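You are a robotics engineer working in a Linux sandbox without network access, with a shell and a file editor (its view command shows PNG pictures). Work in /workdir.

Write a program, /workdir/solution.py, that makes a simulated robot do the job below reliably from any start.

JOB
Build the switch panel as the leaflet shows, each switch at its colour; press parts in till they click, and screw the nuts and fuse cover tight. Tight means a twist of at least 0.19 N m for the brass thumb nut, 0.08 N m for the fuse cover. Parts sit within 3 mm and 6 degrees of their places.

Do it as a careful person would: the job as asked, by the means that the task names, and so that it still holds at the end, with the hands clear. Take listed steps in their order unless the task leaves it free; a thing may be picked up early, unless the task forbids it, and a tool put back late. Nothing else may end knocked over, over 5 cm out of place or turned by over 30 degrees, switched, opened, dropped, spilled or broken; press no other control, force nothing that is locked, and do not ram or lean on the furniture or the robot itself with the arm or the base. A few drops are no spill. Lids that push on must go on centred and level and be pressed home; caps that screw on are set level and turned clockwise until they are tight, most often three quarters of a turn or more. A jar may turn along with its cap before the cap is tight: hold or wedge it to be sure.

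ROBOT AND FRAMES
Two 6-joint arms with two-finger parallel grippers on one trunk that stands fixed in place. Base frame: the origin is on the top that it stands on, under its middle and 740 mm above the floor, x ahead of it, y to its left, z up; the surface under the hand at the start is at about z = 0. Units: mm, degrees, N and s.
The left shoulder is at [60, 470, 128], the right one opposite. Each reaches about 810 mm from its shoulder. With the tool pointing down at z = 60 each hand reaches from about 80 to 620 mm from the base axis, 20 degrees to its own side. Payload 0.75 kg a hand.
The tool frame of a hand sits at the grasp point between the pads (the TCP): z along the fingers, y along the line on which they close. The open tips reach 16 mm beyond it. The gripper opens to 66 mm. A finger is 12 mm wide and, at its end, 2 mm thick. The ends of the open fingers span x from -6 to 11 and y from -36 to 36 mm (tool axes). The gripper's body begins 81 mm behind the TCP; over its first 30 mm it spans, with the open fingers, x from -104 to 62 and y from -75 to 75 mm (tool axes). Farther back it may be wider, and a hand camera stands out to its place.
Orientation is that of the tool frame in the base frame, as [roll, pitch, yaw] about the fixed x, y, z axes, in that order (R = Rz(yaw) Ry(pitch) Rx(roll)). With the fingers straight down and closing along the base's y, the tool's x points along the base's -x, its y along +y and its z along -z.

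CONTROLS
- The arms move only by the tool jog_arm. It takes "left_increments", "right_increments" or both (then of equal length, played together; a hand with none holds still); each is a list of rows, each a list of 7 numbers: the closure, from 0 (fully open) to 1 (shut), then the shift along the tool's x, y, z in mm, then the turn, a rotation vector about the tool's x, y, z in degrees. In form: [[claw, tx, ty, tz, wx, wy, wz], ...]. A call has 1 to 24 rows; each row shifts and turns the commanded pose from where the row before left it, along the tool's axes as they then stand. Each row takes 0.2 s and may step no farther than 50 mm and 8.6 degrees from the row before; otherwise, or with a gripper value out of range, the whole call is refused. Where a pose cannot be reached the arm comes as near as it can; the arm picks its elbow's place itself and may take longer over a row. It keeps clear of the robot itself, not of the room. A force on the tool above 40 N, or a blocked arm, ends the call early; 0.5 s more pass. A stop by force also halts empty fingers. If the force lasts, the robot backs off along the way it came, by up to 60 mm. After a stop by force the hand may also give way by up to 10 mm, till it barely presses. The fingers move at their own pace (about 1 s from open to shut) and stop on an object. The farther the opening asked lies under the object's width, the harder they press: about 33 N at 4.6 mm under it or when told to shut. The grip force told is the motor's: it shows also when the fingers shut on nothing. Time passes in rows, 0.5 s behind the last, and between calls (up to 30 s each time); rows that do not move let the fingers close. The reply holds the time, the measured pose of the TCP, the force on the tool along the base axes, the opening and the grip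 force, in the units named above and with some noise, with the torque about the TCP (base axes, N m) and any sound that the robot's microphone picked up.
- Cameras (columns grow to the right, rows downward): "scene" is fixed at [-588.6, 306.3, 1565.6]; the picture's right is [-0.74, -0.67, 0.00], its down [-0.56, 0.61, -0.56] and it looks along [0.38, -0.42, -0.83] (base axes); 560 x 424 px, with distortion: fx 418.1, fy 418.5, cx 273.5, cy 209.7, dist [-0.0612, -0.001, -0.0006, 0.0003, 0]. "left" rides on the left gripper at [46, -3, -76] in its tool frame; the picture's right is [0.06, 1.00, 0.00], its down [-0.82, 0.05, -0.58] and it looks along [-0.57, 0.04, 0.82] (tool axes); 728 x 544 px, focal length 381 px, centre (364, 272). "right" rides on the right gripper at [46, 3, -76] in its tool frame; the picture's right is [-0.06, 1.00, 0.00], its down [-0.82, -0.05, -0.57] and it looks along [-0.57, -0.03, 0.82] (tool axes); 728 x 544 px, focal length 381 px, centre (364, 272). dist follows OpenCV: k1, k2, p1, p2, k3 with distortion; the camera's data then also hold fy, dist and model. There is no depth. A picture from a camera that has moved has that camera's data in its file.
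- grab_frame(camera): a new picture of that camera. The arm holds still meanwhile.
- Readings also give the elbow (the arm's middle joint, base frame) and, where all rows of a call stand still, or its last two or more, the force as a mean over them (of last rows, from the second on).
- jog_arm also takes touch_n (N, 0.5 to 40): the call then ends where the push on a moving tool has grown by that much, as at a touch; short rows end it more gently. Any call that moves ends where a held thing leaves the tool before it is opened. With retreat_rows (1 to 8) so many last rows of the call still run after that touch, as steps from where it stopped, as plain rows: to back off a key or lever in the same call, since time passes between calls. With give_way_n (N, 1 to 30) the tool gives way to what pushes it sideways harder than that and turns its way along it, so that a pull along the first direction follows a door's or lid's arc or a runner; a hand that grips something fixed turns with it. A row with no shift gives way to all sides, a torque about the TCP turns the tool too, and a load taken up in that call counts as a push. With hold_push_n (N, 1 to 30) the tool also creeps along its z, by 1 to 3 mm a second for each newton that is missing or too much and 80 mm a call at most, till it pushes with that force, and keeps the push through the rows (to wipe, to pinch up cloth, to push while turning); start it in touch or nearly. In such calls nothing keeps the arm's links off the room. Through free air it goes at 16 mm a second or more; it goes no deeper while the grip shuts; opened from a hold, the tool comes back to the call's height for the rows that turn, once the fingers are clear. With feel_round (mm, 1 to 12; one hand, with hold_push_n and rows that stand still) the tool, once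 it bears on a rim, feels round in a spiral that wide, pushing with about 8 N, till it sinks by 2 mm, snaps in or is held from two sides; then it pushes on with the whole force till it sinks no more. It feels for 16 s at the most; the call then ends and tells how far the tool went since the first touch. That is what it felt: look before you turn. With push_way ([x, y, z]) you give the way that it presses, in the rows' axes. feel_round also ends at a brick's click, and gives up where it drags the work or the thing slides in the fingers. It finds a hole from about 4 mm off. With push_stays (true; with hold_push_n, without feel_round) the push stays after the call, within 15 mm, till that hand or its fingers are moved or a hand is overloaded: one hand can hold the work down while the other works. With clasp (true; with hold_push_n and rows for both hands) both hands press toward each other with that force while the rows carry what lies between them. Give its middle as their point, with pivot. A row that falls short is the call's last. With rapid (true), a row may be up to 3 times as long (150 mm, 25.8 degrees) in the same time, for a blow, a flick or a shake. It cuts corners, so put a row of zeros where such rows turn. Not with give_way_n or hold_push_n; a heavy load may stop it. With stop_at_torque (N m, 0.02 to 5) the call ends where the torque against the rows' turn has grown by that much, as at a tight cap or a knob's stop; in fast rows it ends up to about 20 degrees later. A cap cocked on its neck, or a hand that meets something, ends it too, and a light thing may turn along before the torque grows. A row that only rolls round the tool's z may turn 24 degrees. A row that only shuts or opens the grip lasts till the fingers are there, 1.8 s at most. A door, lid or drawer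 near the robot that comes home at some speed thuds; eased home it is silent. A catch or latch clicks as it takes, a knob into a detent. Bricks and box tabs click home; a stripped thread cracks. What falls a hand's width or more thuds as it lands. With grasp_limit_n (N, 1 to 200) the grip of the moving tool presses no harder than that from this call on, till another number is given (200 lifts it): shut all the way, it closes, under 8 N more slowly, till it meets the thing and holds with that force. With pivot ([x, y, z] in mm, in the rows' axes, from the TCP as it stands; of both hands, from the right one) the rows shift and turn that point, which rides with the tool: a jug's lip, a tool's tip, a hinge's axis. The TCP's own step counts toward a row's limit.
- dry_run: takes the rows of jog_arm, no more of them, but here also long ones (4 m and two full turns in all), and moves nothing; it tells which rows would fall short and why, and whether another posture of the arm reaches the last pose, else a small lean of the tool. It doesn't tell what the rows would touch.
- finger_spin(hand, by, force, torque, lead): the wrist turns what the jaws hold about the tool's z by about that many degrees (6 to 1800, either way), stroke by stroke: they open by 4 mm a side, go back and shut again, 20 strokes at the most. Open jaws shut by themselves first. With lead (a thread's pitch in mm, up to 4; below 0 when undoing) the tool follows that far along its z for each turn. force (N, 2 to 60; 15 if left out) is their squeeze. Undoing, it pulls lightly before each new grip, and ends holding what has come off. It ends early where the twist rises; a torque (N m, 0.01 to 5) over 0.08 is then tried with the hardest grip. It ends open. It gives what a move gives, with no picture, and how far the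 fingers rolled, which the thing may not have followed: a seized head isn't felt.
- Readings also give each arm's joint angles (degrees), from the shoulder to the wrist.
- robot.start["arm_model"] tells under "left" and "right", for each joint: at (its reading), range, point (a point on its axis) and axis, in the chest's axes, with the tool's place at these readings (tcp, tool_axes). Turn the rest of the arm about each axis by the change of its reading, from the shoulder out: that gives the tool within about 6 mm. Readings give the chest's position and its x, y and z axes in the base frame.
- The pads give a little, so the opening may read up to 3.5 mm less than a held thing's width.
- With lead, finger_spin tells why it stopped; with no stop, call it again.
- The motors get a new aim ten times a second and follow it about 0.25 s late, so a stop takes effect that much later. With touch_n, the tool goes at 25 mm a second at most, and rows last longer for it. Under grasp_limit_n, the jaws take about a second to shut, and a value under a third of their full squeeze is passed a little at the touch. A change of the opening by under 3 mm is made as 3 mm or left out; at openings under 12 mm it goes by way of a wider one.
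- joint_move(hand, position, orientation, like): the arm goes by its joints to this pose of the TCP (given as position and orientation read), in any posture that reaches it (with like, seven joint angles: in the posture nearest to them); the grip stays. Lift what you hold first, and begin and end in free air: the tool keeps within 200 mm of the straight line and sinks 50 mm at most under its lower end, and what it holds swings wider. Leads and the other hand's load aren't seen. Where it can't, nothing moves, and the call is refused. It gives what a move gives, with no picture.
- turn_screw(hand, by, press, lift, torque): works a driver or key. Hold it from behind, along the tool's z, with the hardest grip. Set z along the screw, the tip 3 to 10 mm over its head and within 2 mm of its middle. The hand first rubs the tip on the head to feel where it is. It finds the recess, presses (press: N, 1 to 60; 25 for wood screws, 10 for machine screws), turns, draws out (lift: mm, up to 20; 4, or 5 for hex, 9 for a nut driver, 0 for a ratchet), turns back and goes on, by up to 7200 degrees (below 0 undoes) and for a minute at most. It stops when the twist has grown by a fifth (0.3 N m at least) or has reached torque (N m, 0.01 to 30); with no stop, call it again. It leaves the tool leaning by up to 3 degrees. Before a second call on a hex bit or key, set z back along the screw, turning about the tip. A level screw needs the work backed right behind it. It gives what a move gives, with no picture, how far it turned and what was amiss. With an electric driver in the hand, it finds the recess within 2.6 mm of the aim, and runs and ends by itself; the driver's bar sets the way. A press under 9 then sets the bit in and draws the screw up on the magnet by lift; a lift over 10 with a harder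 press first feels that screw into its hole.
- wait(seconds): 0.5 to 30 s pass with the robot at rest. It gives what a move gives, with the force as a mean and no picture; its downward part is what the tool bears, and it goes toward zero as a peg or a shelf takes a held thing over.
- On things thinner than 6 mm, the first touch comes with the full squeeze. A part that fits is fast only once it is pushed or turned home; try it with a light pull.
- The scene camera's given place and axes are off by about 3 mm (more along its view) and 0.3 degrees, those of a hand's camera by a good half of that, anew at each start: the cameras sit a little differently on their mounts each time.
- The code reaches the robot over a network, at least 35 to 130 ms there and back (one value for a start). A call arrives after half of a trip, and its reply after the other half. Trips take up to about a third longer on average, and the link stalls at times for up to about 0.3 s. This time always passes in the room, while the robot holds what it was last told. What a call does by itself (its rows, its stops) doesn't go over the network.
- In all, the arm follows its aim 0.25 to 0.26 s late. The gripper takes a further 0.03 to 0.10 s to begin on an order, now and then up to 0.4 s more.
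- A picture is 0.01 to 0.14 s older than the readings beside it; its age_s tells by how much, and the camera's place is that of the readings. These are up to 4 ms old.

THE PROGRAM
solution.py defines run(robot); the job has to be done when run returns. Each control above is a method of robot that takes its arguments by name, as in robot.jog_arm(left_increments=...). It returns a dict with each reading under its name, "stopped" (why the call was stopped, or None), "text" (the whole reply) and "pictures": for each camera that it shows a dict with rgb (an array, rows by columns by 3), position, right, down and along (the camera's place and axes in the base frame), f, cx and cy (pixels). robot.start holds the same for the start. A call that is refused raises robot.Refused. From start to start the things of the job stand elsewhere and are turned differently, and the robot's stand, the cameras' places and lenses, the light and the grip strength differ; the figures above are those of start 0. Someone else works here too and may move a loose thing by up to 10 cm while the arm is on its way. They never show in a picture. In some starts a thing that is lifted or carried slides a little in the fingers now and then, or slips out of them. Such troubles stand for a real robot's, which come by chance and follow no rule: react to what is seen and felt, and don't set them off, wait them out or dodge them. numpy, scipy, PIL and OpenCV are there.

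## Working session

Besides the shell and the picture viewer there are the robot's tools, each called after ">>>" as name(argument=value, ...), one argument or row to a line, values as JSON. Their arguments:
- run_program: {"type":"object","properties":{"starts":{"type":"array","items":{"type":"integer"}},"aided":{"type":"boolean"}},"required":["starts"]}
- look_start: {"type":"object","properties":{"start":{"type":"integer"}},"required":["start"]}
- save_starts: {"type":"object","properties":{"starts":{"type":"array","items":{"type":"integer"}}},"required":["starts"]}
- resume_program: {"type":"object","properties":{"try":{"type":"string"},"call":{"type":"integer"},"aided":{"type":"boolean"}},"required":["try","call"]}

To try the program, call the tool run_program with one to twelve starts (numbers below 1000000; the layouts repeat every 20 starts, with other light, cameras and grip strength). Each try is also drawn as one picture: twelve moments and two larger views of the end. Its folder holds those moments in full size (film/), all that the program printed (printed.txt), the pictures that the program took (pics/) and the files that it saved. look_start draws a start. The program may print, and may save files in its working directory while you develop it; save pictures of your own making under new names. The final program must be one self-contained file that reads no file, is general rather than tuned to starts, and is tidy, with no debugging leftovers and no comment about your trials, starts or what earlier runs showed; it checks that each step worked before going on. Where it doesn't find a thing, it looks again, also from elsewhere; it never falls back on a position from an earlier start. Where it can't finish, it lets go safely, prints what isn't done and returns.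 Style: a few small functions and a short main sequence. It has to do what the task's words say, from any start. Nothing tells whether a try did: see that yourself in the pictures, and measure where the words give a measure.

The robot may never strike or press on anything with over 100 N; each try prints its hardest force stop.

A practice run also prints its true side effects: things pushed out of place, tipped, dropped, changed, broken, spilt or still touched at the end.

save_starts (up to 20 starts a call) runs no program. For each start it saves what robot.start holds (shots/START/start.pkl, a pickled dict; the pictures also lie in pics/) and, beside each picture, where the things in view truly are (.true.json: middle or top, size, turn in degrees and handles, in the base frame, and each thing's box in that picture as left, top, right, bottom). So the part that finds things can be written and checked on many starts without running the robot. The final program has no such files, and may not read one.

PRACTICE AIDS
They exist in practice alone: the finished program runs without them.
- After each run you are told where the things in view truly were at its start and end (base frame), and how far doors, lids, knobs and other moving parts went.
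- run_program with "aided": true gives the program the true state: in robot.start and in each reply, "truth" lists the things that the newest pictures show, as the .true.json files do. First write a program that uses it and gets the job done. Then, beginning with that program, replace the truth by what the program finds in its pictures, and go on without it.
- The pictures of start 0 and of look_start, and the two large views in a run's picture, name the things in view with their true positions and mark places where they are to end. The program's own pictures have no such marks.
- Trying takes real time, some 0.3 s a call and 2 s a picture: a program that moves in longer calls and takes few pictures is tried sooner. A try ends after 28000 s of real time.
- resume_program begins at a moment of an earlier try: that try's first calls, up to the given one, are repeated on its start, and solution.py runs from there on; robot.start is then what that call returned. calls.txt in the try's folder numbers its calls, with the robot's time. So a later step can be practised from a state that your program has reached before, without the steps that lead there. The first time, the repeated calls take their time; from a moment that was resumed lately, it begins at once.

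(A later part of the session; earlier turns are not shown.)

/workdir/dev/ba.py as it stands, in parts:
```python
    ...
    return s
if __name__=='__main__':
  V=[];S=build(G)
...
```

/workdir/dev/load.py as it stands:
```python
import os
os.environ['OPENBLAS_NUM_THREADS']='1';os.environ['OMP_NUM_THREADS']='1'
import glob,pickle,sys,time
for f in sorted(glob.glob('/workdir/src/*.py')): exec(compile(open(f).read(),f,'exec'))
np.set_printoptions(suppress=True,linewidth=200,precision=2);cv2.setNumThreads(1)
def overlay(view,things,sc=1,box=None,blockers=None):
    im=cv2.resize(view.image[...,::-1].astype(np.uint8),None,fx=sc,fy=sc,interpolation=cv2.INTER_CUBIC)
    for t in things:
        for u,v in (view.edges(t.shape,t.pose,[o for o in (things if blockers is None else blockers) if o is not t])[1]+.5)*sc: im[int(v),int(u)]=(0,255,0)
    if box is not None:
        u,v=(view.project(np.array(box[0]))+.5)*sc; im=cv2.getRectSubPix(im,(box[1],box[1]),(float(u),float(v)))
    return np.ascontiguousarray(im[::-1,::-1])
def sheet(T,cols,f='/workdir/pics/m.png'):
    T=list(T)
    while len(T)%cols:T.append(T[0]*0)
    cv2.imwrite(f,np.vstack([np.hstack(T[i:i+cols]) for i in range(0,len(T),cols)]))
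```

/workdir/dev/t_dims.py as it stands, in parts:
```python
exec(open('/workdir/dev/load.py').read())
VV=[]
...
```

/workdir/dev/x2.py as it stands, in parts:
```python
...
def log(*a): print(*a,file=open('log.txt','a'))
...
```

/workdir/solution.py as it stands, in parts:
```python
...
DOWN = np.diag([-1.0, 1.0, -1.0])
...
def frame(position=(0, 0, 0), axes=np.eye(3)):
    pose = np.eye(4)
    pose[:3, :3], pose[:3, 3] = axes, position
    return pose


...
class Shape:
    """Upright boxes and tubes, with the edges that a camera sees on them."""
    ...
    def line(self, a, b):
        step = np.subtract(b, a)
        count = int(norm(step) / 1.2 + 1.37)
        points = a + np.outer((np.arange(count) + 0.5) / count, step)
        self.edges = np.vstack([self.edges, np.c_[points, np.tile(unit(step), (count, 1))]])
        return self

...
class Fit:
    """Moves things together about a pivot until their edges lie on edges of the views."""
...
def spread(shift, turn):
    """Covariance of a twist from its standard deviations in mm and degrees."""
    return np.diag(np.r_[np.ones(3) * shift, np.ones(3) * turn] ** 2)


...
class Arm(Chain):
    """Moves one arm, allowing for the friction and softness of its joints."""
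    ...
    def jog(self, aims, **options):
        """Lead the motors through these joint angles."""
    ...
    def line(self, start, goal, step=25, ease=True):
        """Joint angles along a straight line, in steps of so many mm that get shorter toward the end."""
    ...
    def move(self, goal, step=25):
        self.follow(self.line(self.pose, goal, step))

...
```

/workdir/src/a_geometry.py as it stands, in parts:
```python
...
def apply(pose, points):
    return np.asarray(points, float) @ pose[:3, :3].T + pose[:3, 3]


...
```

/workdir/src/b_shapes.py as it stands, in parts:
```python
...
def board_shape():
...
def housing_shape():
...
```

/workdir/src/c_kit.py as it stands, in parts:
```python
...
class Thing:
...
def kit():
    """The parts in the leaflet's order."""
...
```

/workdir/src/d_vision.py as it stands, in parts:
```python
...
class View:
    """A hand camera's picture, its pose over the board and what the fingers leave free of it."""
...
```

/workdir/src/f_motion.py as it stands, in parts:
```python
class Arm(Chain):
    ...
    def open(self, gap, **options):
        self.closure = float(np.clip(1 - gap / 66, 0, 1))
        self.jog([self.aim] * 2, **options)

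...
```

```bash
cd /workdir; cat > lg <<'EOF'
#!/bin/bash
grep -v "joints allow a turn about the tool's z of: [^,]*,[^,]*$" runs/$1/log.txt | sed -e 's/  */ /g' -e 's/"[a-z]* joints allow[^"]*", //' -e "s/'name.*'centre'//; s/'size': [^]]*], //"
EOF
chmod +x lg; ./lg 008_start15 | grep -v look | sed -n '22,135p' | cut -c1-250
```

```text
 at grasp 203.6 [-0.14 0.14 -1.05 0.17 0.02 -0.14] [0.5, -2.6, -0.8] [0.02, 0.03, -0.01] 47.8
 shut 205.0 [-0.33 0.04 -0.94 0.04 0.08 -0.24] [0.4, -1.0, -0.3] [0.04, 0.05, 0.0] 32.8
 lifted 207.0 [-0.31 -0.23 39.56 0.02 0.11 -0.23] [-0.6, 0.3, -2.0] [-0.02, -0.02, -0.05] 32.8
 inhand 0.7010354759756849 [-0.44 0.49 0.35 -0. 0.52 0.29]
 inhand 0.6991613803561678 [ 0.36 -0.29 -0.21 0.03 0.56 0.01]
 aligned 237.9 [-0.11 -0.21 37.49 -0.28 0.54 0.07] [0.3, -0.6, -0.3] [0.04, 0.02, 0.03] 32.8
 in 240.8 [ 0.57 -0.47 7.17 -0.07 0.01 0.09] [-0.3, -0.6, 0.8] [0.04, 0.03, -0.02] 32.8
 down 2 250.2 [-0.2 0.05 3.58 -0.17 0.01 -0.1 ] [0.6, 0.9, -0.1] [0.04, 0.05, 0.02] 32.8
 down -1 251.5 [ 0. -0.15 3.08 -0.17 0.01 -0.1 ] [0.6, 1.1, 8.3] [0.2, 0.23, -0.03] 32.8
 press 6 252.7 [ 0. -0.15 3.08 -0.17 0.01 0. ] [-0.4, 1.5, 5.6] [0.07, 0.11, -0.02] 32.8
 press 12 253.9 [ 0. -0.05 3.08 -0.17 0.01 0. ] [-0.3, -0.8, 6.9] [0.08, 0.1, 0.05] 32.8
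 press 20 255.0 [ 0.01 0.04 2.49 -0.17 0.21 0.2 ] [-0.5, 2.1, 15.8] [-0.28, 0.1, 0.0] 32.8
 truth [{: [205.0, 6.0, 46.0], 'yaw': -90.0, 'tilt': 0, 'foot_top_z': [21.0, 72.0]}]
 truth [{: [205.0, 6.0, 47.0], 'yaw': -90.0, 'tilt': 0, 'foot_top_z': [21.0, 72.0]}]
== LED driver left 2.6316318814508204 0 0 0
 fit 0.9608297331796598 [-0.2 0.2 0.28 -0. -0.02 0.03]
 at grasp 284.7 [ 0.33 -0.31 0.4 -0.11 0.15 0.16] [-1.4, 0.4, 0.0] [0.05, -0.02, -0.02] 66.0
 shut 286.1 [-0.09 0.57 0.38 0.1 0.33 0.05] [-0.3, 0.6, 2.3] [-0.07, 0.06, 0.02] 48.8
 lifted 288.1 [-0.42 0.82 39.99 0.12 0.36 -0. ] [0.0, 0.0, -1.7] [-0.01, -0.03, 0.0] 48.8
 inhand 0.9413359508048839 [-0.25 0.14 0.37 0.04 0.93 0.05]
 inhand 0.9378990235120157 [0.11 0.25 0.04 0.04 0.05 0.01]
 aligned 310.2 [ 0.23 0.16 37.24 -0.19 -0.06 0.03] [0.4, -3.0, -1.5] [0.04, 0.0, 0.06] 48.8
 in 313.1 [-0.06 0.38 6.51 -0.37 0.28 -0.06] [0.1, -1.1, 1.0] [0.06, -0.01, 0.0] 48.8
 down 2 314.5 [-0.17 0.42 2.97 0.03 -0.02 0.16] [-0.5, 2.9, 6.0] [-0.17, 0.11, -0.02] 48.8
 down -1 315.7 [ 0.05 0.13 2.48 -0.17 -0.12 0.06] [-0.3, 1.4, 14.1] [0.39, 0.11, -0.01] 48.8
 press 6 316.8 [ 0.04 0.13 2.57 -0.07 -0.12 0.06] [-0.5, 1.6, 5.9] [-0.2, -0.12, -0.01] 48.8
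 press 12 318.0 [ 0.04 0.03 2.57 -0.07 -0.12 0.06] [-1.0, 0.1, 10.5] [-0.24, -0.01, -0.04] 48.8
 press 20 319.1 [ 0.05 0.02 2.48 -0.07 -0.02 0.06] [0.3, -0.3, 16.5] [0.14, -0.09, 0.09] 48.8
 truth [{: [205.0, 80.0, 28.0], 'yaw': -90.0, 'tilt': 0, 'foot_top_z': [21.0, 35.0]}]
 truth [{: [205.0, 80.0, 28.0], 'yaw': -90.0, 'tilt': 0, 'foot_top_z': [21.0, 35.0]}]
== fascia left 0.6346387092328681 0 0 0
 fit 0.7981164805284179 [-0. -0.01 0.1 0.03 -0.19 -0. ]
 at grasp 337.6 [-0.49 -0.02 -0.58 -0.06 0.08 -0.01] [3.5, -5.1, 6.4] [0.28, 0.11, -0.06] 65.6
 shut 338.8 [-1.51 1.37 -0.3 0.44 0.48 0.08] [-0.2, -0.8, 5.6] [0.11, -0.11, 0.0] 55.8
 lifted 340.8 [ 0.6 1.64 38.36 0.63 0.1 0.13] [1.8, -2.5, -2.0] [0.04, 0.0, -0.01] 55.8
 inhand 0.672505150817985 [ 1.81 -0.03 0.17 -0. 0.4 0.15]
 inhand 0.6913172875148438 [-0.08 0.22 0.01 0.07 0.13 0.01]
 aligned 361.7 [-0.33 -1.01 18.86 -0.21 -0.04 0.49] [0.2, 1.2, 10.4] [-0.05, 0.02, -0.05] 55.6
 down 15 363.0 [-0.22 -1.41 18.77 -0.32 -0.05 -0.01] [-0.1, 1.7, 12.5] [-0.07, 0.01, 0.0] 55.6
 press 6 364.2 [-0.43 -0.71 18.86 -0.12 -0.05 -0.11] [1.3, -0.7, 7.3] [-0.07, -0.02, 0.01] 55.6
 press 12 365.3 [-0.43 -0.71 18.77 -0.32 -0.05 -0.01] [0.8, -1.4, 12.2] [-0.1, 0.0, 0.07] 55.6
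 press 20 366.5 [-0.52 -0.51 18.77 -0.32 0.05 -0.11] [-1.0, 0.3, 17.6] [-0.1, 0.08, 0.02] 55.6
 truth [{: [205.0, 13.0, 72.0], 'yaw': -90.0, 'tilt': 1, 'foot_top_z': [57.0, 87.0]}]
 truth [{: [205.0, 13.0, 72.0], 'yaw': -90.0, 'tilt': 2, 'foot_top_z': [54.0, 91.0]}]
== left nut left inf 0 0 300
== right nut right 3.3691601757915954 0 0 75
 fit 0.7424689753914958 [ 0.43 0.96 -0.06 0. 0. 0. ]
 at grasp 399.3 [ 0.24 0.04 -0.19 0.05 0.24 -0.34] [0.0, 0.7, 0.2] [0.01, 0.02, 0.06] 38.0
 shut 400.5 [-0.16 -0.46 -0.79 0.05 0.24 -0.34] [-0.1, -0.4, 3.7] [-0.02, 0.02, 0.03] 22.8
 lifted 402.5 [ 0.9 0.46 39.65 -0.39 -0.01 0.01] [0.4, -1.1, -2.0] [-0.02, -0.02, 0.04] 22.8
 inhand 0.6498462721459818 [ 0.58 -0.18 0.02 -0.02 1.33 0. ]
 inhand 0.6045185201754378 [-0.36 -0.02 -0.81 0.03 -1.26 -0. ]
 aligned 430.1 [ 1.1 1.01 13.03 0.48 -0.08 -0.22] [-0.8, 0.2, 32.4] [0.04, -0.07, -0.04] 22.4
 down 8 431.5 [ 1.1 1.11 13.03 0.46 -0.08 0.18] [-1.3, -3.9, 39.2] [-0.13, 0.05, -0.1] 22.4
 TEXT 432.2 ['stops so far: 1, the hardest at 40 N', 'stopped in row 1 (right hand): the force on the tool passed its limit at 40 N (the readings are from after the stop); the commanded pose is now the measured one']
TROUBLE the right arm stopped: stopped in row 1 (right hand): the force on the tool passed its limit at 40 N (the readings are from after the stop); the commanded pose is now the measured one
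 TEXT 433.4 ['stops so far: 1, the hardest at 40 N']
 TEXT 435.2 ['stops so far: 1, the hardest at 40 N']
== red switch left 6.288971579604578 0 300 330
 TEXT 440.9 ['stops so far: 1, the hardest at 40 N']
 TEXT 442.3 ['stops so far: 1, the hardest at 40 N']
 TEXT 443.5 ['stops so far: 1, the hardest at 40 N']
 TEXT 444.2 ['stops so far: 1, the hardest at 40 N']
 TEXT 449.6 ['stops so far: 1, the hardest at 40 N']
 TEXT 450.6 ['stops so far: 1, the hardest at 40 N']
 TEXT 451.5 ['stops so far: 1, the hardest at 40 N']
 fit 0.747533729567112 [ 0.29 -0.09 -0.11 0. 0. 0. ]
 TEXT 453.0 ['stops so far: 1, the hardest at 40 N']
 TEXT 454.3 ['stops so far: 1, the hardest at 40 N']
 TEXT 455.9 ['stops so far: 1, the hardest at 40 N']
 at grasp 455.9 [ 0.26 0.27 -0.79 0.21 0.13 0.19] [-0.5, -0.3, 1.3] [0.02, 0.04, -0.02] 36.8
 TEXT 457.1 ['stops so far: 1, the hardest at 40 N']
 shut 457.1 [ 0.26 0.28 -1.18 0.21 0.13 0.19] [0.8, 0.0, 1.9] [0.05, 0.07, -0.01] 21.4
 TEXT 459.1 ['stops so far: 1, the hardest at 40 N']
 lifted 459.1 [ 0.42 -1.07 41.97 -0.24 -0.11 -0.09] [0.4, -0.6, -1.2] [-0.06, -0.01, 0.01] 21.4
 TEXT 464.1 ['stops so far: 1, the hardest at 40 N']
 TEXT 465.5 ['stops so far: 1, the hardest at 40 N']
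 TEXT 466.2 ['stops so far: 1, the hardest at 40 N']
 TEXT 467.0 ['stops so far: 1, the hardest at 40 N']
 inhand 0.6091731860137175 [-0.2 0.28 0.36 0.14 -0.84 0.01]
 TEXT 468.2 ['stops so far: 1, the hardest at 40 N']
 TEXT 469.0 ['stops so far: 1, the hardest at 40 N']
 TEXT 469.8 ['stops so far: 1, the hardest at 40 N']
 TEXT 470.5 ['stops so far: 1, the hardest at 40 N']
 TEXT 471.3 ['stops so far: 1, the hardest at 40 N']
 TEXT 472.0 ['stops so far: 1, the hardest at 40 N']
 inhand 0.5655526120193571 [-0.65 0.28 0.86 -0.26 -3.88 -0.02]
 aligned 472.0 [-0.24 0.05 22. -1.4 -3.04 0.05] [-0.7, 2.4, 0.0] [-0.02, 0.01, 0.06] 21.4
 TEXT 473.3 ['stops so far: 1, the hardest at 40 N']
 down 18 473.3 [ 1.25 -0.48 17.81 0.09 0.28 0.14] [-1.3, 2.1, -0.9] [-0.03, -0.04, -0.01] 21.4
 TEXT 474.4 ['stops so far: 1, the hardest at 40 N']
 down 16 474.4 [ 0.17 -0.06 14.51 -0.05 0.02 0.16] [1.8, -2.4, -0.8] [0.0, 0.06, -0.01] 21.4
 TEXT 475.4 ['stops so far: 1, the hardest at 40 N']
 down 12 475.4 [ 0.39 -0.14 11.4 0.03 -0.04 0.16] [0.6, -0.1, 1.8] [0.03, 0.04, 0.01] 21.4
 TEXT 476.4 ['stops so far: 1, the hardest at 40 N']
 down 10 476.4 [ 0.41 -0.33 8.3 0.03 -0.05 -0.13] [0.9, -0.3, 0.8] [0.05, 0.02, 0.06] 21.4
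 TEXT 477.3 ['stops so far: 1, the hardest at 40 N']
 down 6 477.3 [-0.25 -1.23 6.72 -0.17 0.19 0. ] [0.5, 0.2, 0.9] [0.08, -0.02, 0.03] 21.4
 TEXT 478.5 ['stops so far: 1, the hardest at 40 N']
 down 4 478.5 [-0.82 -0.02 2.33 -0.17 0.18 0.12] [0.3, -1.2, 0.9] [0.02, 0.04, 0.01] 21.4
 TEXT 479.4 ['stops so far: 1, the hardest at 40 N']
 down 0 479.4 [ 0.57 0.81 -0.91 0.4 -0.04 0.07] [-0.3, 0.6, 0.9] [0.0, 0.04, -0.04] 21.4
 TEXT 480.4 ['stops so far: 1, the hardest at 40 N']
 down -2 480.4 [ 0.61 -1.08 -1.69 -0.09 -0.09 0.22] [0.2, -0.8, 0.1] [0.04, -0.01, 0.02] 21.4
 TEXT 481.8 ['stops so far: 1, the hardest at 40 N']
 down -6 481.8 [-1.06 -0.57 -5.89 -0.13 0.02 -0.56] [1.1, 1.9, 5.9] [-0.05, -0.09, 0.01] 21.4
 TEXT 482.9 ['stops so far: 1, the hardest at 40 N']
 press 6 482.9 [-1.06 0.12 -5.79 0.06 0.15 -0.37] [0.1, -0.1, 2.8] [-0.07, -0.01, 0.02] 21.4
 TEXT 484.1 ['stops so far: 1, the hardest at 40 N']
 press 12 484.1 [-0.96 -0.18 -5.78 -0.03 0.2 -0.36] [-0.4, 0.2, 4.7] [-0.04, -0.01, -0.01] 21.4
 TEXT 485.2 ['stops so far: 1, the hardest at 40 N']
 press 20 485.2 [-0.95 -0.28 -5.98 -0.03 0.2 -0.26] [0.2, 0.5, 11.9] [0.03, 0.0, -0.04] 21.4
 truth [{: [202.0, 106.0, 47.0], 'yaw': -61.0, 'tilt': 5, 'foot_top_z': [34.0, 61.0]}]
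 TEXT 486.5 ['stops so far: 1, the hardest at 40 N']
```

View /workdir/runs/008_start15/film.png

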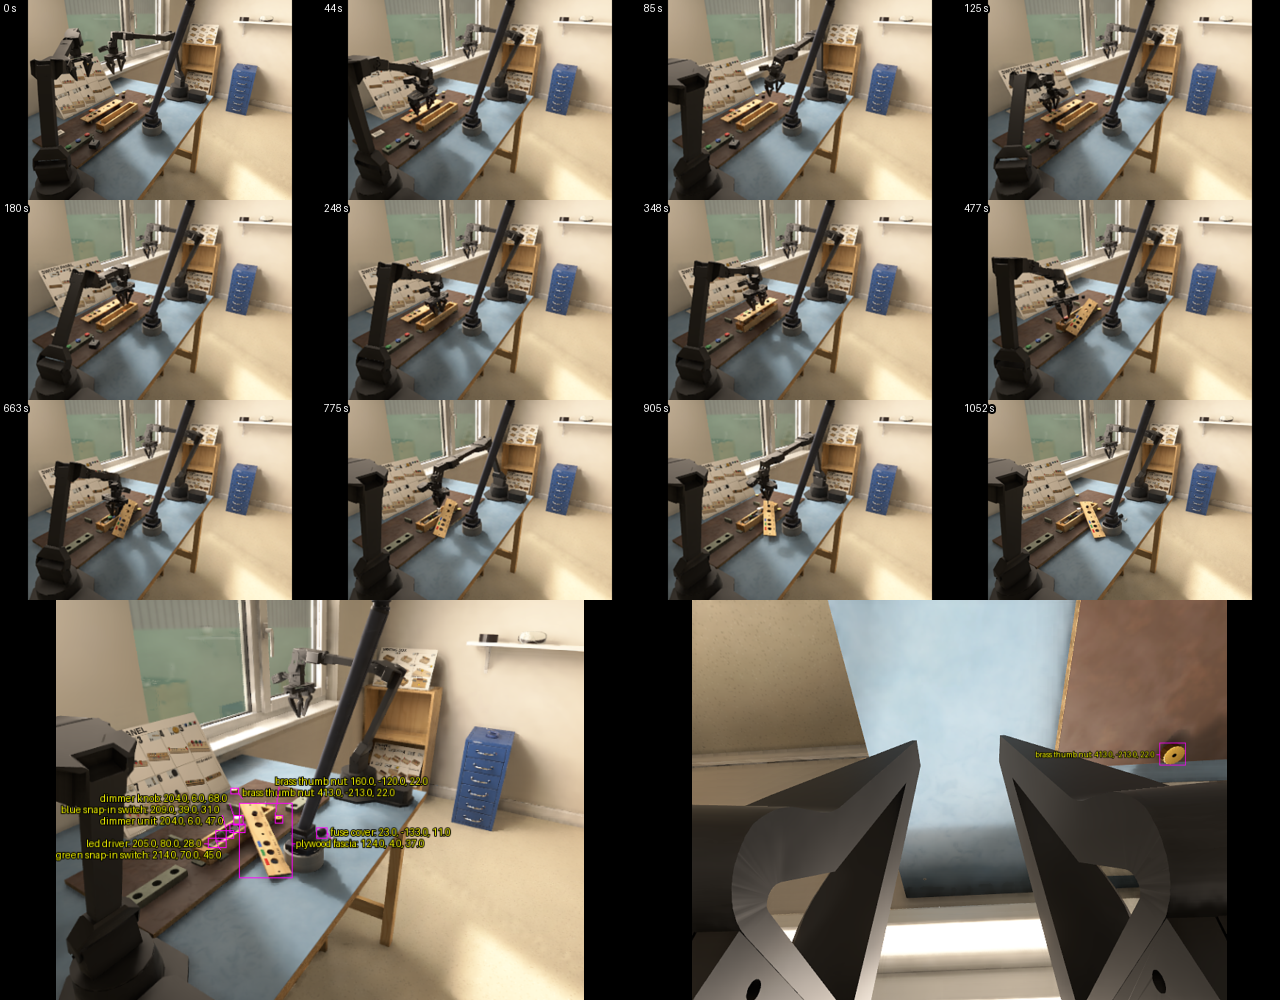

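```bash
cd /workdir
cat > dev/vw.py <<'EOF'
# usage: vw.py RUN cols scale idx[@x,y,z,size] ...   (overlay of the model on saved views; idx with leading n = no overlay)
exec(open('/workdir/dev/load.py').read())
def shapes(): return {**{p.name:p.shape for p in kit()},'board':board_shape(),'housing':housing_shape()}
def load(run):
    out=[];SH=shapes()
    for tag,d,pose,things in pickle.load(open(f'/workdir/runs/{run}/views.pkl','rb')):
        v=View.__new__(View);v.__dict__=d;v.tag=tag;v.tool=pose;v.things=[Thing(n,SH[n],p) for n,p in things];out.append(v)
    return out
def full(v):
    v.image=v.image.astype(np.float32);return v
if __name__=='__main__':
    V=load(sys.argv[1]);T=[]
    for a in sys.argv[4:]:
        i,_,b=a.partition('@');v=V[int(i.lstrip('n'))];box=None
        if b:
            b=b.split(',')
            box=([float(x) for x in b[:3]] if len(b)==4 else apply(v.tool,(0,0,15)),int(b[-1]))
        im=overlay(v,[] if i[0]=='n' else v.things,float(sys.argv[3]),box);cv2.putText(im,i+v.tag,(3,12),0,.45,(0,255,255),1);T.append(im)
    sheet(T,int(sys.argv[2]))
EOF
python3 dev/vw.py 008_start15 2 1 n2 13 n15 n21; ./lg 008_start15 | grep -v "stops so far: 1, the hardest at 40 N'\]" | grep -A32 "== knob" | grep -v look| cut -c1-150;  ./lg 008_start15 | grep -E "==|heard|^ shut" | cut -c1-150
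```

```text
== knob right 1.9245991421462159 0 315 75
 fit 0.3745982749460953 [-0.69 -1.06 -0.06 0.01 0. -0. ]
 at grasp 711.6 [ 0.01 0.1 -0.03 0.43 0.18 -0.2 ] [-0.7, 0.6, 0.4] [0.01, 0.01, -0.01] 37.0
 shut 712.8 [ 0.4 0.31 -0.22 0.49 0.1 -0.2 ] [-0.3, 0.2, 0.2] [0.01, 0.02, -0.01] 22.4
 lifted 714.8 [ 0.2 0.7 42.3 0.49 -0.59 -0.1 ] [0.5, -0.1, -1.0] [0.01, -0.01, 0.04] 22.4
 inhand 0.5214926978607726 [-1.83 -0.58 0.13 0.12 5.47 -0.01]
 inhand 0.5907165345371395 [-0.06 0.26 0.66 -0.04 1.4 0.01]
 aligned 744.5 [-0.32 -0.73 9.48 -0.17 -0.01 -0. ] [0.1, 0.6, 0.5] [0.0, -0.03, 0.0] 22.4
 down 8 745.5 [-1.15 -0.06 6.96 0.1 0.21 0.25] [0.8, 0.4, 0.0] [-0.02, -0.01, -0.04] 22.4
 down 4 746.6 [-0.36 -0.93 3.89 -0.26 0.02 0.13] [-0.9, -0.1, 0.9] [-0.08, 0.01, 0.02] 22.4
 down 2 747.8 [ 0.01 -0.02 3.51 0.03 -0.06 0.04] [-0.3, 0.8, 3.9] [-0.08, 0.03, 0.04] 22.4
 down -2 749.1 [ 0.37 1.08 2.14 0.31 -0.15 0.06] [-0.4, -0.2, 9.1] [-0.12, 0.04, 0.0] 22.4
 press 6 750.3 [-0. -0.83 0.81 -0.07 -0.03 0.06] [0.6, 0.3, 1.7] [0.03, -0.03, 0.01] 22.4
 press 12 751.5 [ 0.26 0.08 -0.26 0.22 -0.12 0.07] [0.0, 1.2, 7.5] [0.02, -0.02, 0.01] 22.4
 press 20 752.6 [ 0.24 -0.02 -0.95 0.32 -0.14 -0.02] [-0.4, 1.5, 15.1] [0.04, -0.01, 0.02] 22.4
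 truth [{: [204.0, 6.0, 68.0], 'yaw': 30.0, 'tilt': 3, 'foot_top_z': [59.0, 77.0]}]
 truth [{: [204.0, 6.0, 69.0], 'yaw': 32.0, 'tilt': 0, 'foot_top_z': [61.0, 77.0]}]
 on top 770.2 [ 0.36 0.06 3.09 0.1 -0.13 0. ] [0.0, -0.9, 2.3] [-0.04, 0.0, -0.01] 0.0
 press 6 771.4 [ 0.18 -0.84 2.88 -0.09 -0.07 -0. ] [-0.3, 0.5, 4.1] [-0.03, 0.0, -0.02] 0.0
 press 12 772.5 [ 0.19 -1.04 2.67 -0.19 -0.04 -0.01] [0.5, 1.7, 7.0] [-0.04, 0.03, 0.0] 0.0
 press 18 773.7 [ 0.2 -1.26 2.44 -0.23 0.18 -0.09] [0.3, -0.1, 11.8] [-0.05, -0.04, -0.01] 0.0
 press 24 774.8 [ 0.2 -1.26 1.73 -0.32 0.21 -0.09] [1.3, 0.9, 15.2] [-0.03, -0.03, 0.03] 0.0
 press 30 776.0 [ 0.09 -1.36 1.24 -0.23 0.18 -0.08] [1.1, 2.7, 18.6] [-0.02, 0.02, 0.02] 0.0
 truth [{: [204.0, 6.0, 68.0], 'yaw': 32.0, 'tilt': 0, 'foot_top_z': [60.0, 76.0]}]
== outlet right 5.15645318681123 0 90 90
== terminal block left 3.823289200414705 0 180 0
 shut 128.5 [-0.72 -0.14 -0.93 -0.17 -0.21 0.26] [1.2, -2.6, -0.1] [0.0, -0.03, 0.01] 24.8
 TEXT 174.7 ['heard: snap']
== dimmer left 1.2925913616590037 0 0 0
 shut 205.0 [-0.33 0.04 -0.94 0.04 0.08 -0.24] [0.4, -1.0, -0.3] [0.04, 0.05, 0.0] 32.8
== LED driver left 2.6316318814508204 0 0 0
 shut 286.1 [-0.09 0.57 0.38 0.1 0.33 0.05] [-0.3, 0.6, 2.3] [-0.07, 0.06, 0.02] 48.8
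== fascia left 0.6346387092328681 0 0 0
 shut 338.8 [-1.51 1.37 -0.3 0.44 0.48 0.08] [-0.2, -0.8, 5.6] [0.11, -0.11, 0.0] 55.8
== left nut left inf 0 0 300
== right nut right 3.3691601757915954 0 0 75
 shut 400.5 [-0.16 -0.46 -0.79 0.05 0.24 -0.34] [-0.1, -0.4, 3.7] [-0.02, 0.02, 0.03] 22.8
== red switch left 6.288971579604578 0 300 330
 shut 457.1 [ 0.26 0.28 -1.18 0.21 0.13 0.19] [0.8, 0.0, 1.9] [0.05, 0.07, -0.01] 21.4
== green switch left 6.443642476825592 0 315 270
 shut 529.1 [ 0.31 -0.73 0.64 -0.52 0.23 0.1 ] [0.4, -0.3, 0.3] [0.02, 0.05, -0.01] 21.6
== blue switch left 6.42187792454321 0 315 270
 shut 617.0 [-0.15 0.34 0.71 0.07 0.19 -0.02] [-0.3, 0.7, -0.7] [-0.03, -0.03, 0.02] 21.6
== knob right 1.9245991421462159 0 315 75
 shut 712.8 [ 0.4 0.31 -0.22 0.49 0.1 -0.2 ] [-0.3, 0.2, 0.2] [0.01, 0.02, -0.01] 22.4
 TEXT 776.0 ['heard: snap', 'stops so far: 1, the hardest at 40 N']
== outlet right 5.15645318681123 0 90 90
 shut 799.3 [-0.16 -0.56 0.3 -0.16 -0.05 0.33] [1.5, 0.6, 1.2] [0.06, 0.03, -0.02] 26.4
== fuse right 3.230177917399721 0 60 75
 shut 883.7 [ 0.14 0.2 -0.57 0.37 -0.6 0.11] [1.5, 0.6, -0.4] [0.04, -0.02, -0.02] 5.0
== fuse cover right 1.5497319407936359 0 150 75
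 shut 951.3 [ 0. 0.25 -0.26 -0.4 0.02 0.24] [0.7, 0.2, 0.9] [-0.03, 0.03, 0.05] 21.2
```

View /workdir/pics/m.png

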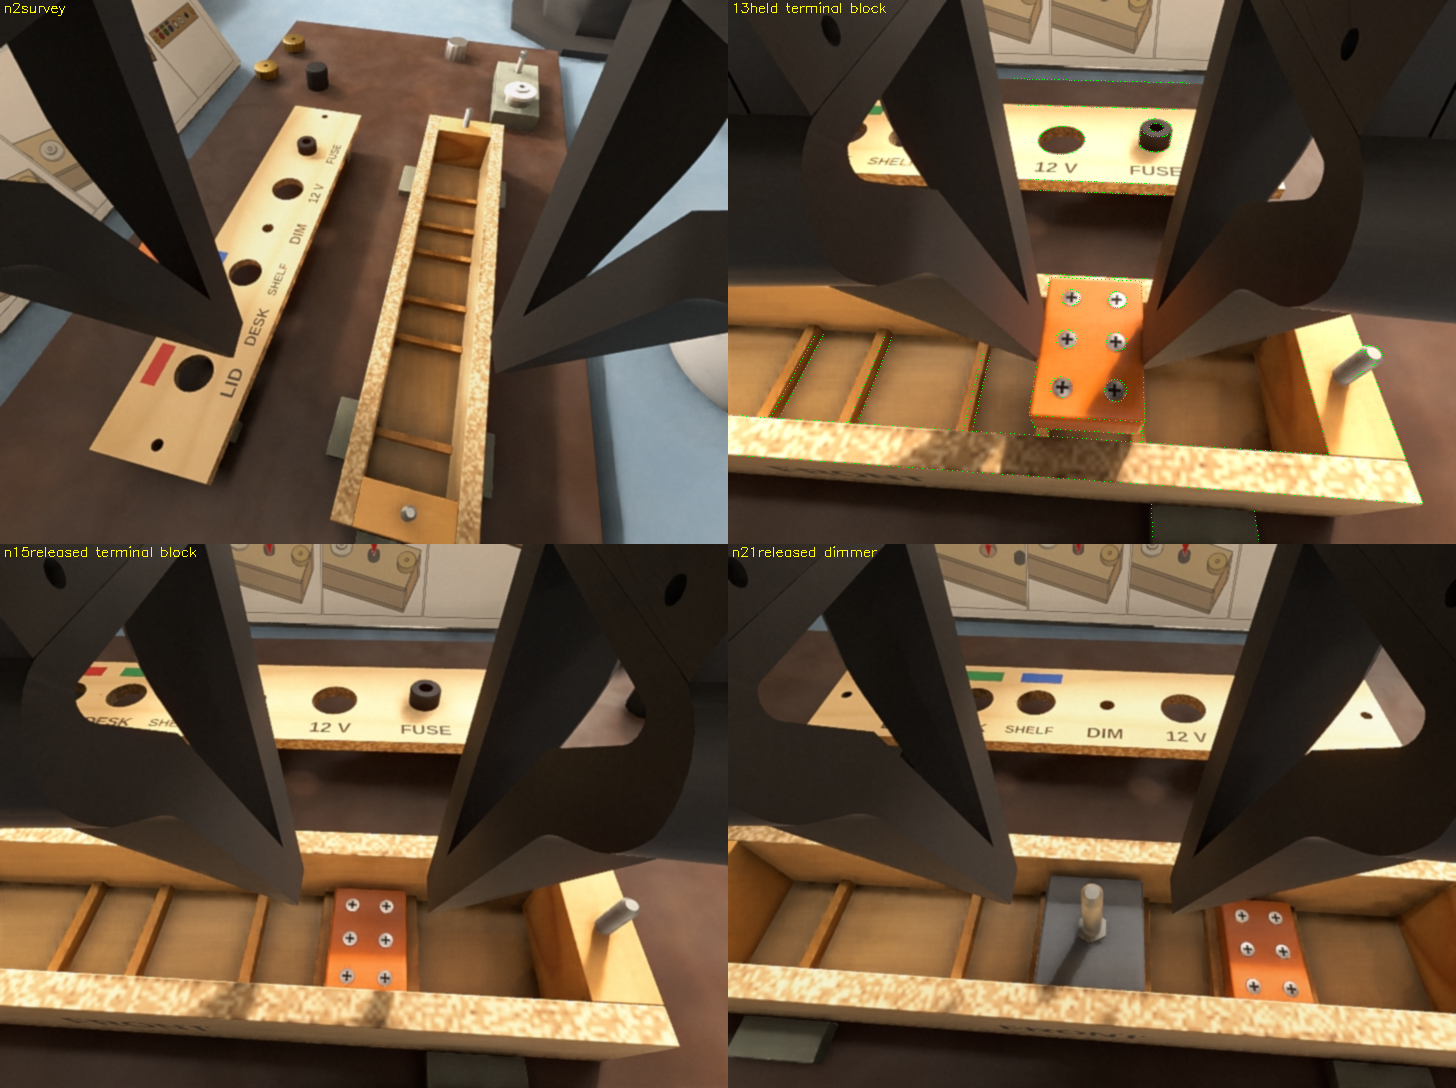

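```bash
cd /workdir; cat > dev/t_rib.py <<'EOF'
__name__='x';exec(open('/workdir/dev/vw.py').read())
V=[full(v) for v in load('008_start15')[:14]]
H=[t for t in V[0].things if t.name=='housing'][0]
for z in np.arange(5,13,.5):
    s=Shape()
    for y in (97.5, 42.5, 15.5, -23.5, -48.5, -79.5):
        for sd in(1,-1): s.line((-19,y+sd*1.5,z),(19,y+sd*1.5,z))
    f=Fit(V,[Thing('r',s,H.pose)],H.pose[:3,3],spread(.001,.001),[H],(1,));print(z,round(f.quality,2),end='; ')
EOF
python3 dev/t_rib.py
cat > dev/x3.py <<'EOF'

import pickle
def run(robot):
    rng=np.random.default_rng(1);D=[]
    for h,sg in(('left',1),('right',-1)):
        A=Arm(robot,h);A.errors[:]=0
        A.move(frame((280,sg*100,150),DOWN));q0=A.joints
        for k in range(120):
            mode=k%4;d=q0+rng.normal(0,.25,6)-A.joints;q=A.joints;l0=A.aim-q;a0=A.aim
            aim=q+d+np.sign(d)*A.PLAY*(1,1,.7,.7)[mode]
            A.jog(np.linspace(a0,aim,(2,5,2,5)[mode])[1:]);q1=A.joints;A.jog([aim])
            D.append(np.r_[mode,d,l0,q1-q,A.joints-q1])
        A.move(frame((300,sg*400,250),DOWN))
    pickle.dump(np.array(D),open('log.pkl','wb'))
EOF
cat src/*.py dev/x3.py > solution.py
```

```text
5.0 0.39; 5.5 0.47; 6.0 0.49; 6.5 0.44; 7.0 0.36; 7.5 0.29; 8.0 0.23; 8.5 0.22; 9.0 0.26; 9.5 0.34; 10.0 0.45; 10.5 0.55; 11.0 0.58; 11.5 0.54; 12.0 0.44; 12.5 0.33; 
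```

>>> run_program(
  starts=[15],
  aided=true,
)

```text
start 15: the program ran to its end; ended at 451 s after 484 calls; force stops 0; side effects: none; picture: runs/009_start15/film.png
truly, at the start (base frame, mm): led driver middle [352.0, 281.0, 22.0], turned -95.0 degrees; dimmer unit middle [143.0, 246.0, 41.0], turned -160.0 degrees; plywood fascia middle [320.0, 10.0, 37.0], turned -90.0 degrees; terminal block middle [389.0, 30.0, 21.0], turned -81.0 degrees; brass thumb nut middle [413.0, -213.0, 22.0], turned 3.0 degrees; brass thumb nut middle [405.0, -275.0, 22.0], turned 2.0 degrees; red snap-in switch middle [210.0, 225.0, 31.0], turned -90.0 degrees; green snap-in switch middle [210.0, 325.0, 31.0], turned -90.0 degrees; blue snap-in switch middle [210.0, 275.0, 31.0], turned -90.0 degrees; round outlet middle [160.0, -205.0, 33.0], turned -90.0 degrees; dimmer knob middle [225.0, -308.0, 23.0], turned -5.0 degrees; fuse cover middle [357.0, -211.0, 25.0], turned 161.0 degrees; switch panel board middle [270.0, 10.0, 19.0], turned -90.0 degrees; panel housing middle [205.0, 10.0, 42.0], turned -90.0 degrees; switch panel leaflet middle [566.0, -47.0, 133.0], turned -91.0 degrees
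truly, at the end (base frame, mm): led driver middle [352.0, 281.0, 22.0], turned -95.0 degrees; dimmer unit middle [143.0, 246.0, 41.0], turned -160.0 degrees; plywood fascia middle [320.0, 10.0, 37.0], turned -90.0 degrees; terminal block middle [389.0, 30.0, 21.0], turned -81.0 degrees; brass thumb nut middle [413.0, -213.0, 22.0], turned 3.0 degrees; brass thumb nut middle [405.0, -275.0, 22.0], turned 2.0 degrees; red snap-in switch middle [210.0, 225.0, 31.0], turned -90.0 degrees; green snap-in switch middle [210.0, 325.0, 31.0], turned -90.0 degrees; blue snap-in switch middle [210.0, 275.0, 31.0], turned -90.0 degrees; round outlet middle [160.0, -205.0, 33.0], turned -90.0 degrees; dimmer knob middle [225.0, -308.0, 23.0], turned -5.0 degrees; fuse cover middle [357.0, -211.0, 25.0], turned 161.0 degrees
```

```bash
cd /workdir; cat > dev/t_small.py <<'EOF'
import pickle,numpy as np
np.set_printoptions(suppress=True,precision=2,linewidth=200)
D=pickle.load(open('runs/009_start15/log.pkl','rb'))
for m in range(4):
    E=D[D[:,0]==m];d,l0,a,c=E[:,1:7],E[:,7:13],E[:,13:19],E[:,19:25]
    o=(a-d)*np.sign(d)
    print('mode',m,'over',o.mean(0),'sd',o.std(0),'creep',(c*np.sign(d)).mean(0),c.std(0))
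    rev=np.sign(d)!=np.sign(l0)
    print('    rev',(o*rev).sum(0)/rev.sum(0),'same',(o*~rev).sum(0)/(~rev).sum(0),'bias',(a-d)[:30].mean(0),(a-d)[30:].mean(0))
EOF
python3 dev/t_small.py
```

```text
mode 0 over [ 0.03 -0.07 -0.08  0.01 -0.13 -0.  ] sd [0.13 0.23 0.32 0.15 0.29 0.19] creep [0.02 0.03 0.03 0.03 0.02 0.02] [0.05 0.06 0.08 0.07 0.07 0.08]
    rev [ 0.05 -0.    0.07  0.14  0.33 -0.02] same [-0.   -0.11 -0.18 -0.07 -0.23  0.03] bias [-0.08 -0.26  0.37  0.06 -0.34 -0.02] [ 0.05 -0.04 -0.05 -0.13  0.19  0.12]
mode 1 over [ 0.03 -0.09  0.02  0.05 -0.06  0.03] sd [0.12 0.23 0.34 0.15 0.38 0.18] creep [0.01 0.02 0.02 0.   0.02 0.02] [0.02 0.05 0.05 0.06 0.08 0.07]
    rev [ 0.04 -0.12  0.21  0.1   0.42  0.03] same [ 0.01 -0.07 -0.11  0.01 -0.28  0.04] bias [-0.09 -0.27  0.33  0.04 -0.39  0.  ] [ 0.02 -0.01 -0.13 -0.08  0.29  0.09]
mode 2 over [-0.08 -0.17 -0.17 -0.   -0.17 -0.08] sd [0.13 0.23 0.27 0.17 0.33 0.17] creep [0.02 0.02 0.03 0.02 0.02 0.05] [0.04 0.06 0.07 0.06 0.12 0.11]
    rev [-0.08 -0.16 -0.04  0.06  0.3  -0.07] same [-0.07 -0.19 -0.3  -0.1  -0.31 -0.09] bias [-0.1  -0.27  0.33  0.1  -0.35 -0.03] [ 0.09 -0.02 -0.11 -0.17  0.3   0.11]
mode 3 over [-0.07 -0.21 -0.07 -0.03 -0.22 -0.08] sd [0.14 0.19 0.32 0.17 0.3  0.19] creep [0.01 0.   0.01 0.01 0.01 0.01] [0.03 0.02 0.06 0.04 0.07 0.04]
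    rev [-0.06 -0.18  0.12  0.07  0.24 -0.11] same [-0.07 -0.23 -0.23 -0.12 -0.33 -0.06] bias [-0.13 -0.29  0.35  0.11 -0.36 -0.04] [ 0.09 -0.02 -0.15 -0.16  0.31  0.14]
```

```bash
cd /workdir; ./lg 008_start15 | grep -E "look.*(shut|held)" | awk '{printf "%s %s %s; ",$2,$3,$4}'; python3 dev/vw.py 008_start15 4 2 $(./lg 008_start15 | grep -E "look.*held" | awk 'NR%2==0 && $4!="green" && $4!="blue" && $4!="LED" && $4!="fascia" {printf "%s@380 ",$2}')
```

```text
11 shut terminal; 12 held terminal; 13 held terminal; 17 shut dimmer; 18 held dimmer; 19 held dimmer; 23 shut LED; 24 held LED; 25 held LED; 29 shut fascia; 30 held fascia; 31 held fascia; 35 shut right; 36 held right; 37 held right; 39 shut red; 40 held red; 41 held red; 46 shut green; 47 held green; 48 held green; 53 shut blue; 54 held blue; 55 held blue; 60 shut knob; 61 held knob; 62 held knob; 67 shut outlet; 68 held outlet; 69 held outlet; 74 shut fuse; 75 held fuse; 76 held fuse; 81 shut fuse; 82 held fuse; 83 held fuse; 
```

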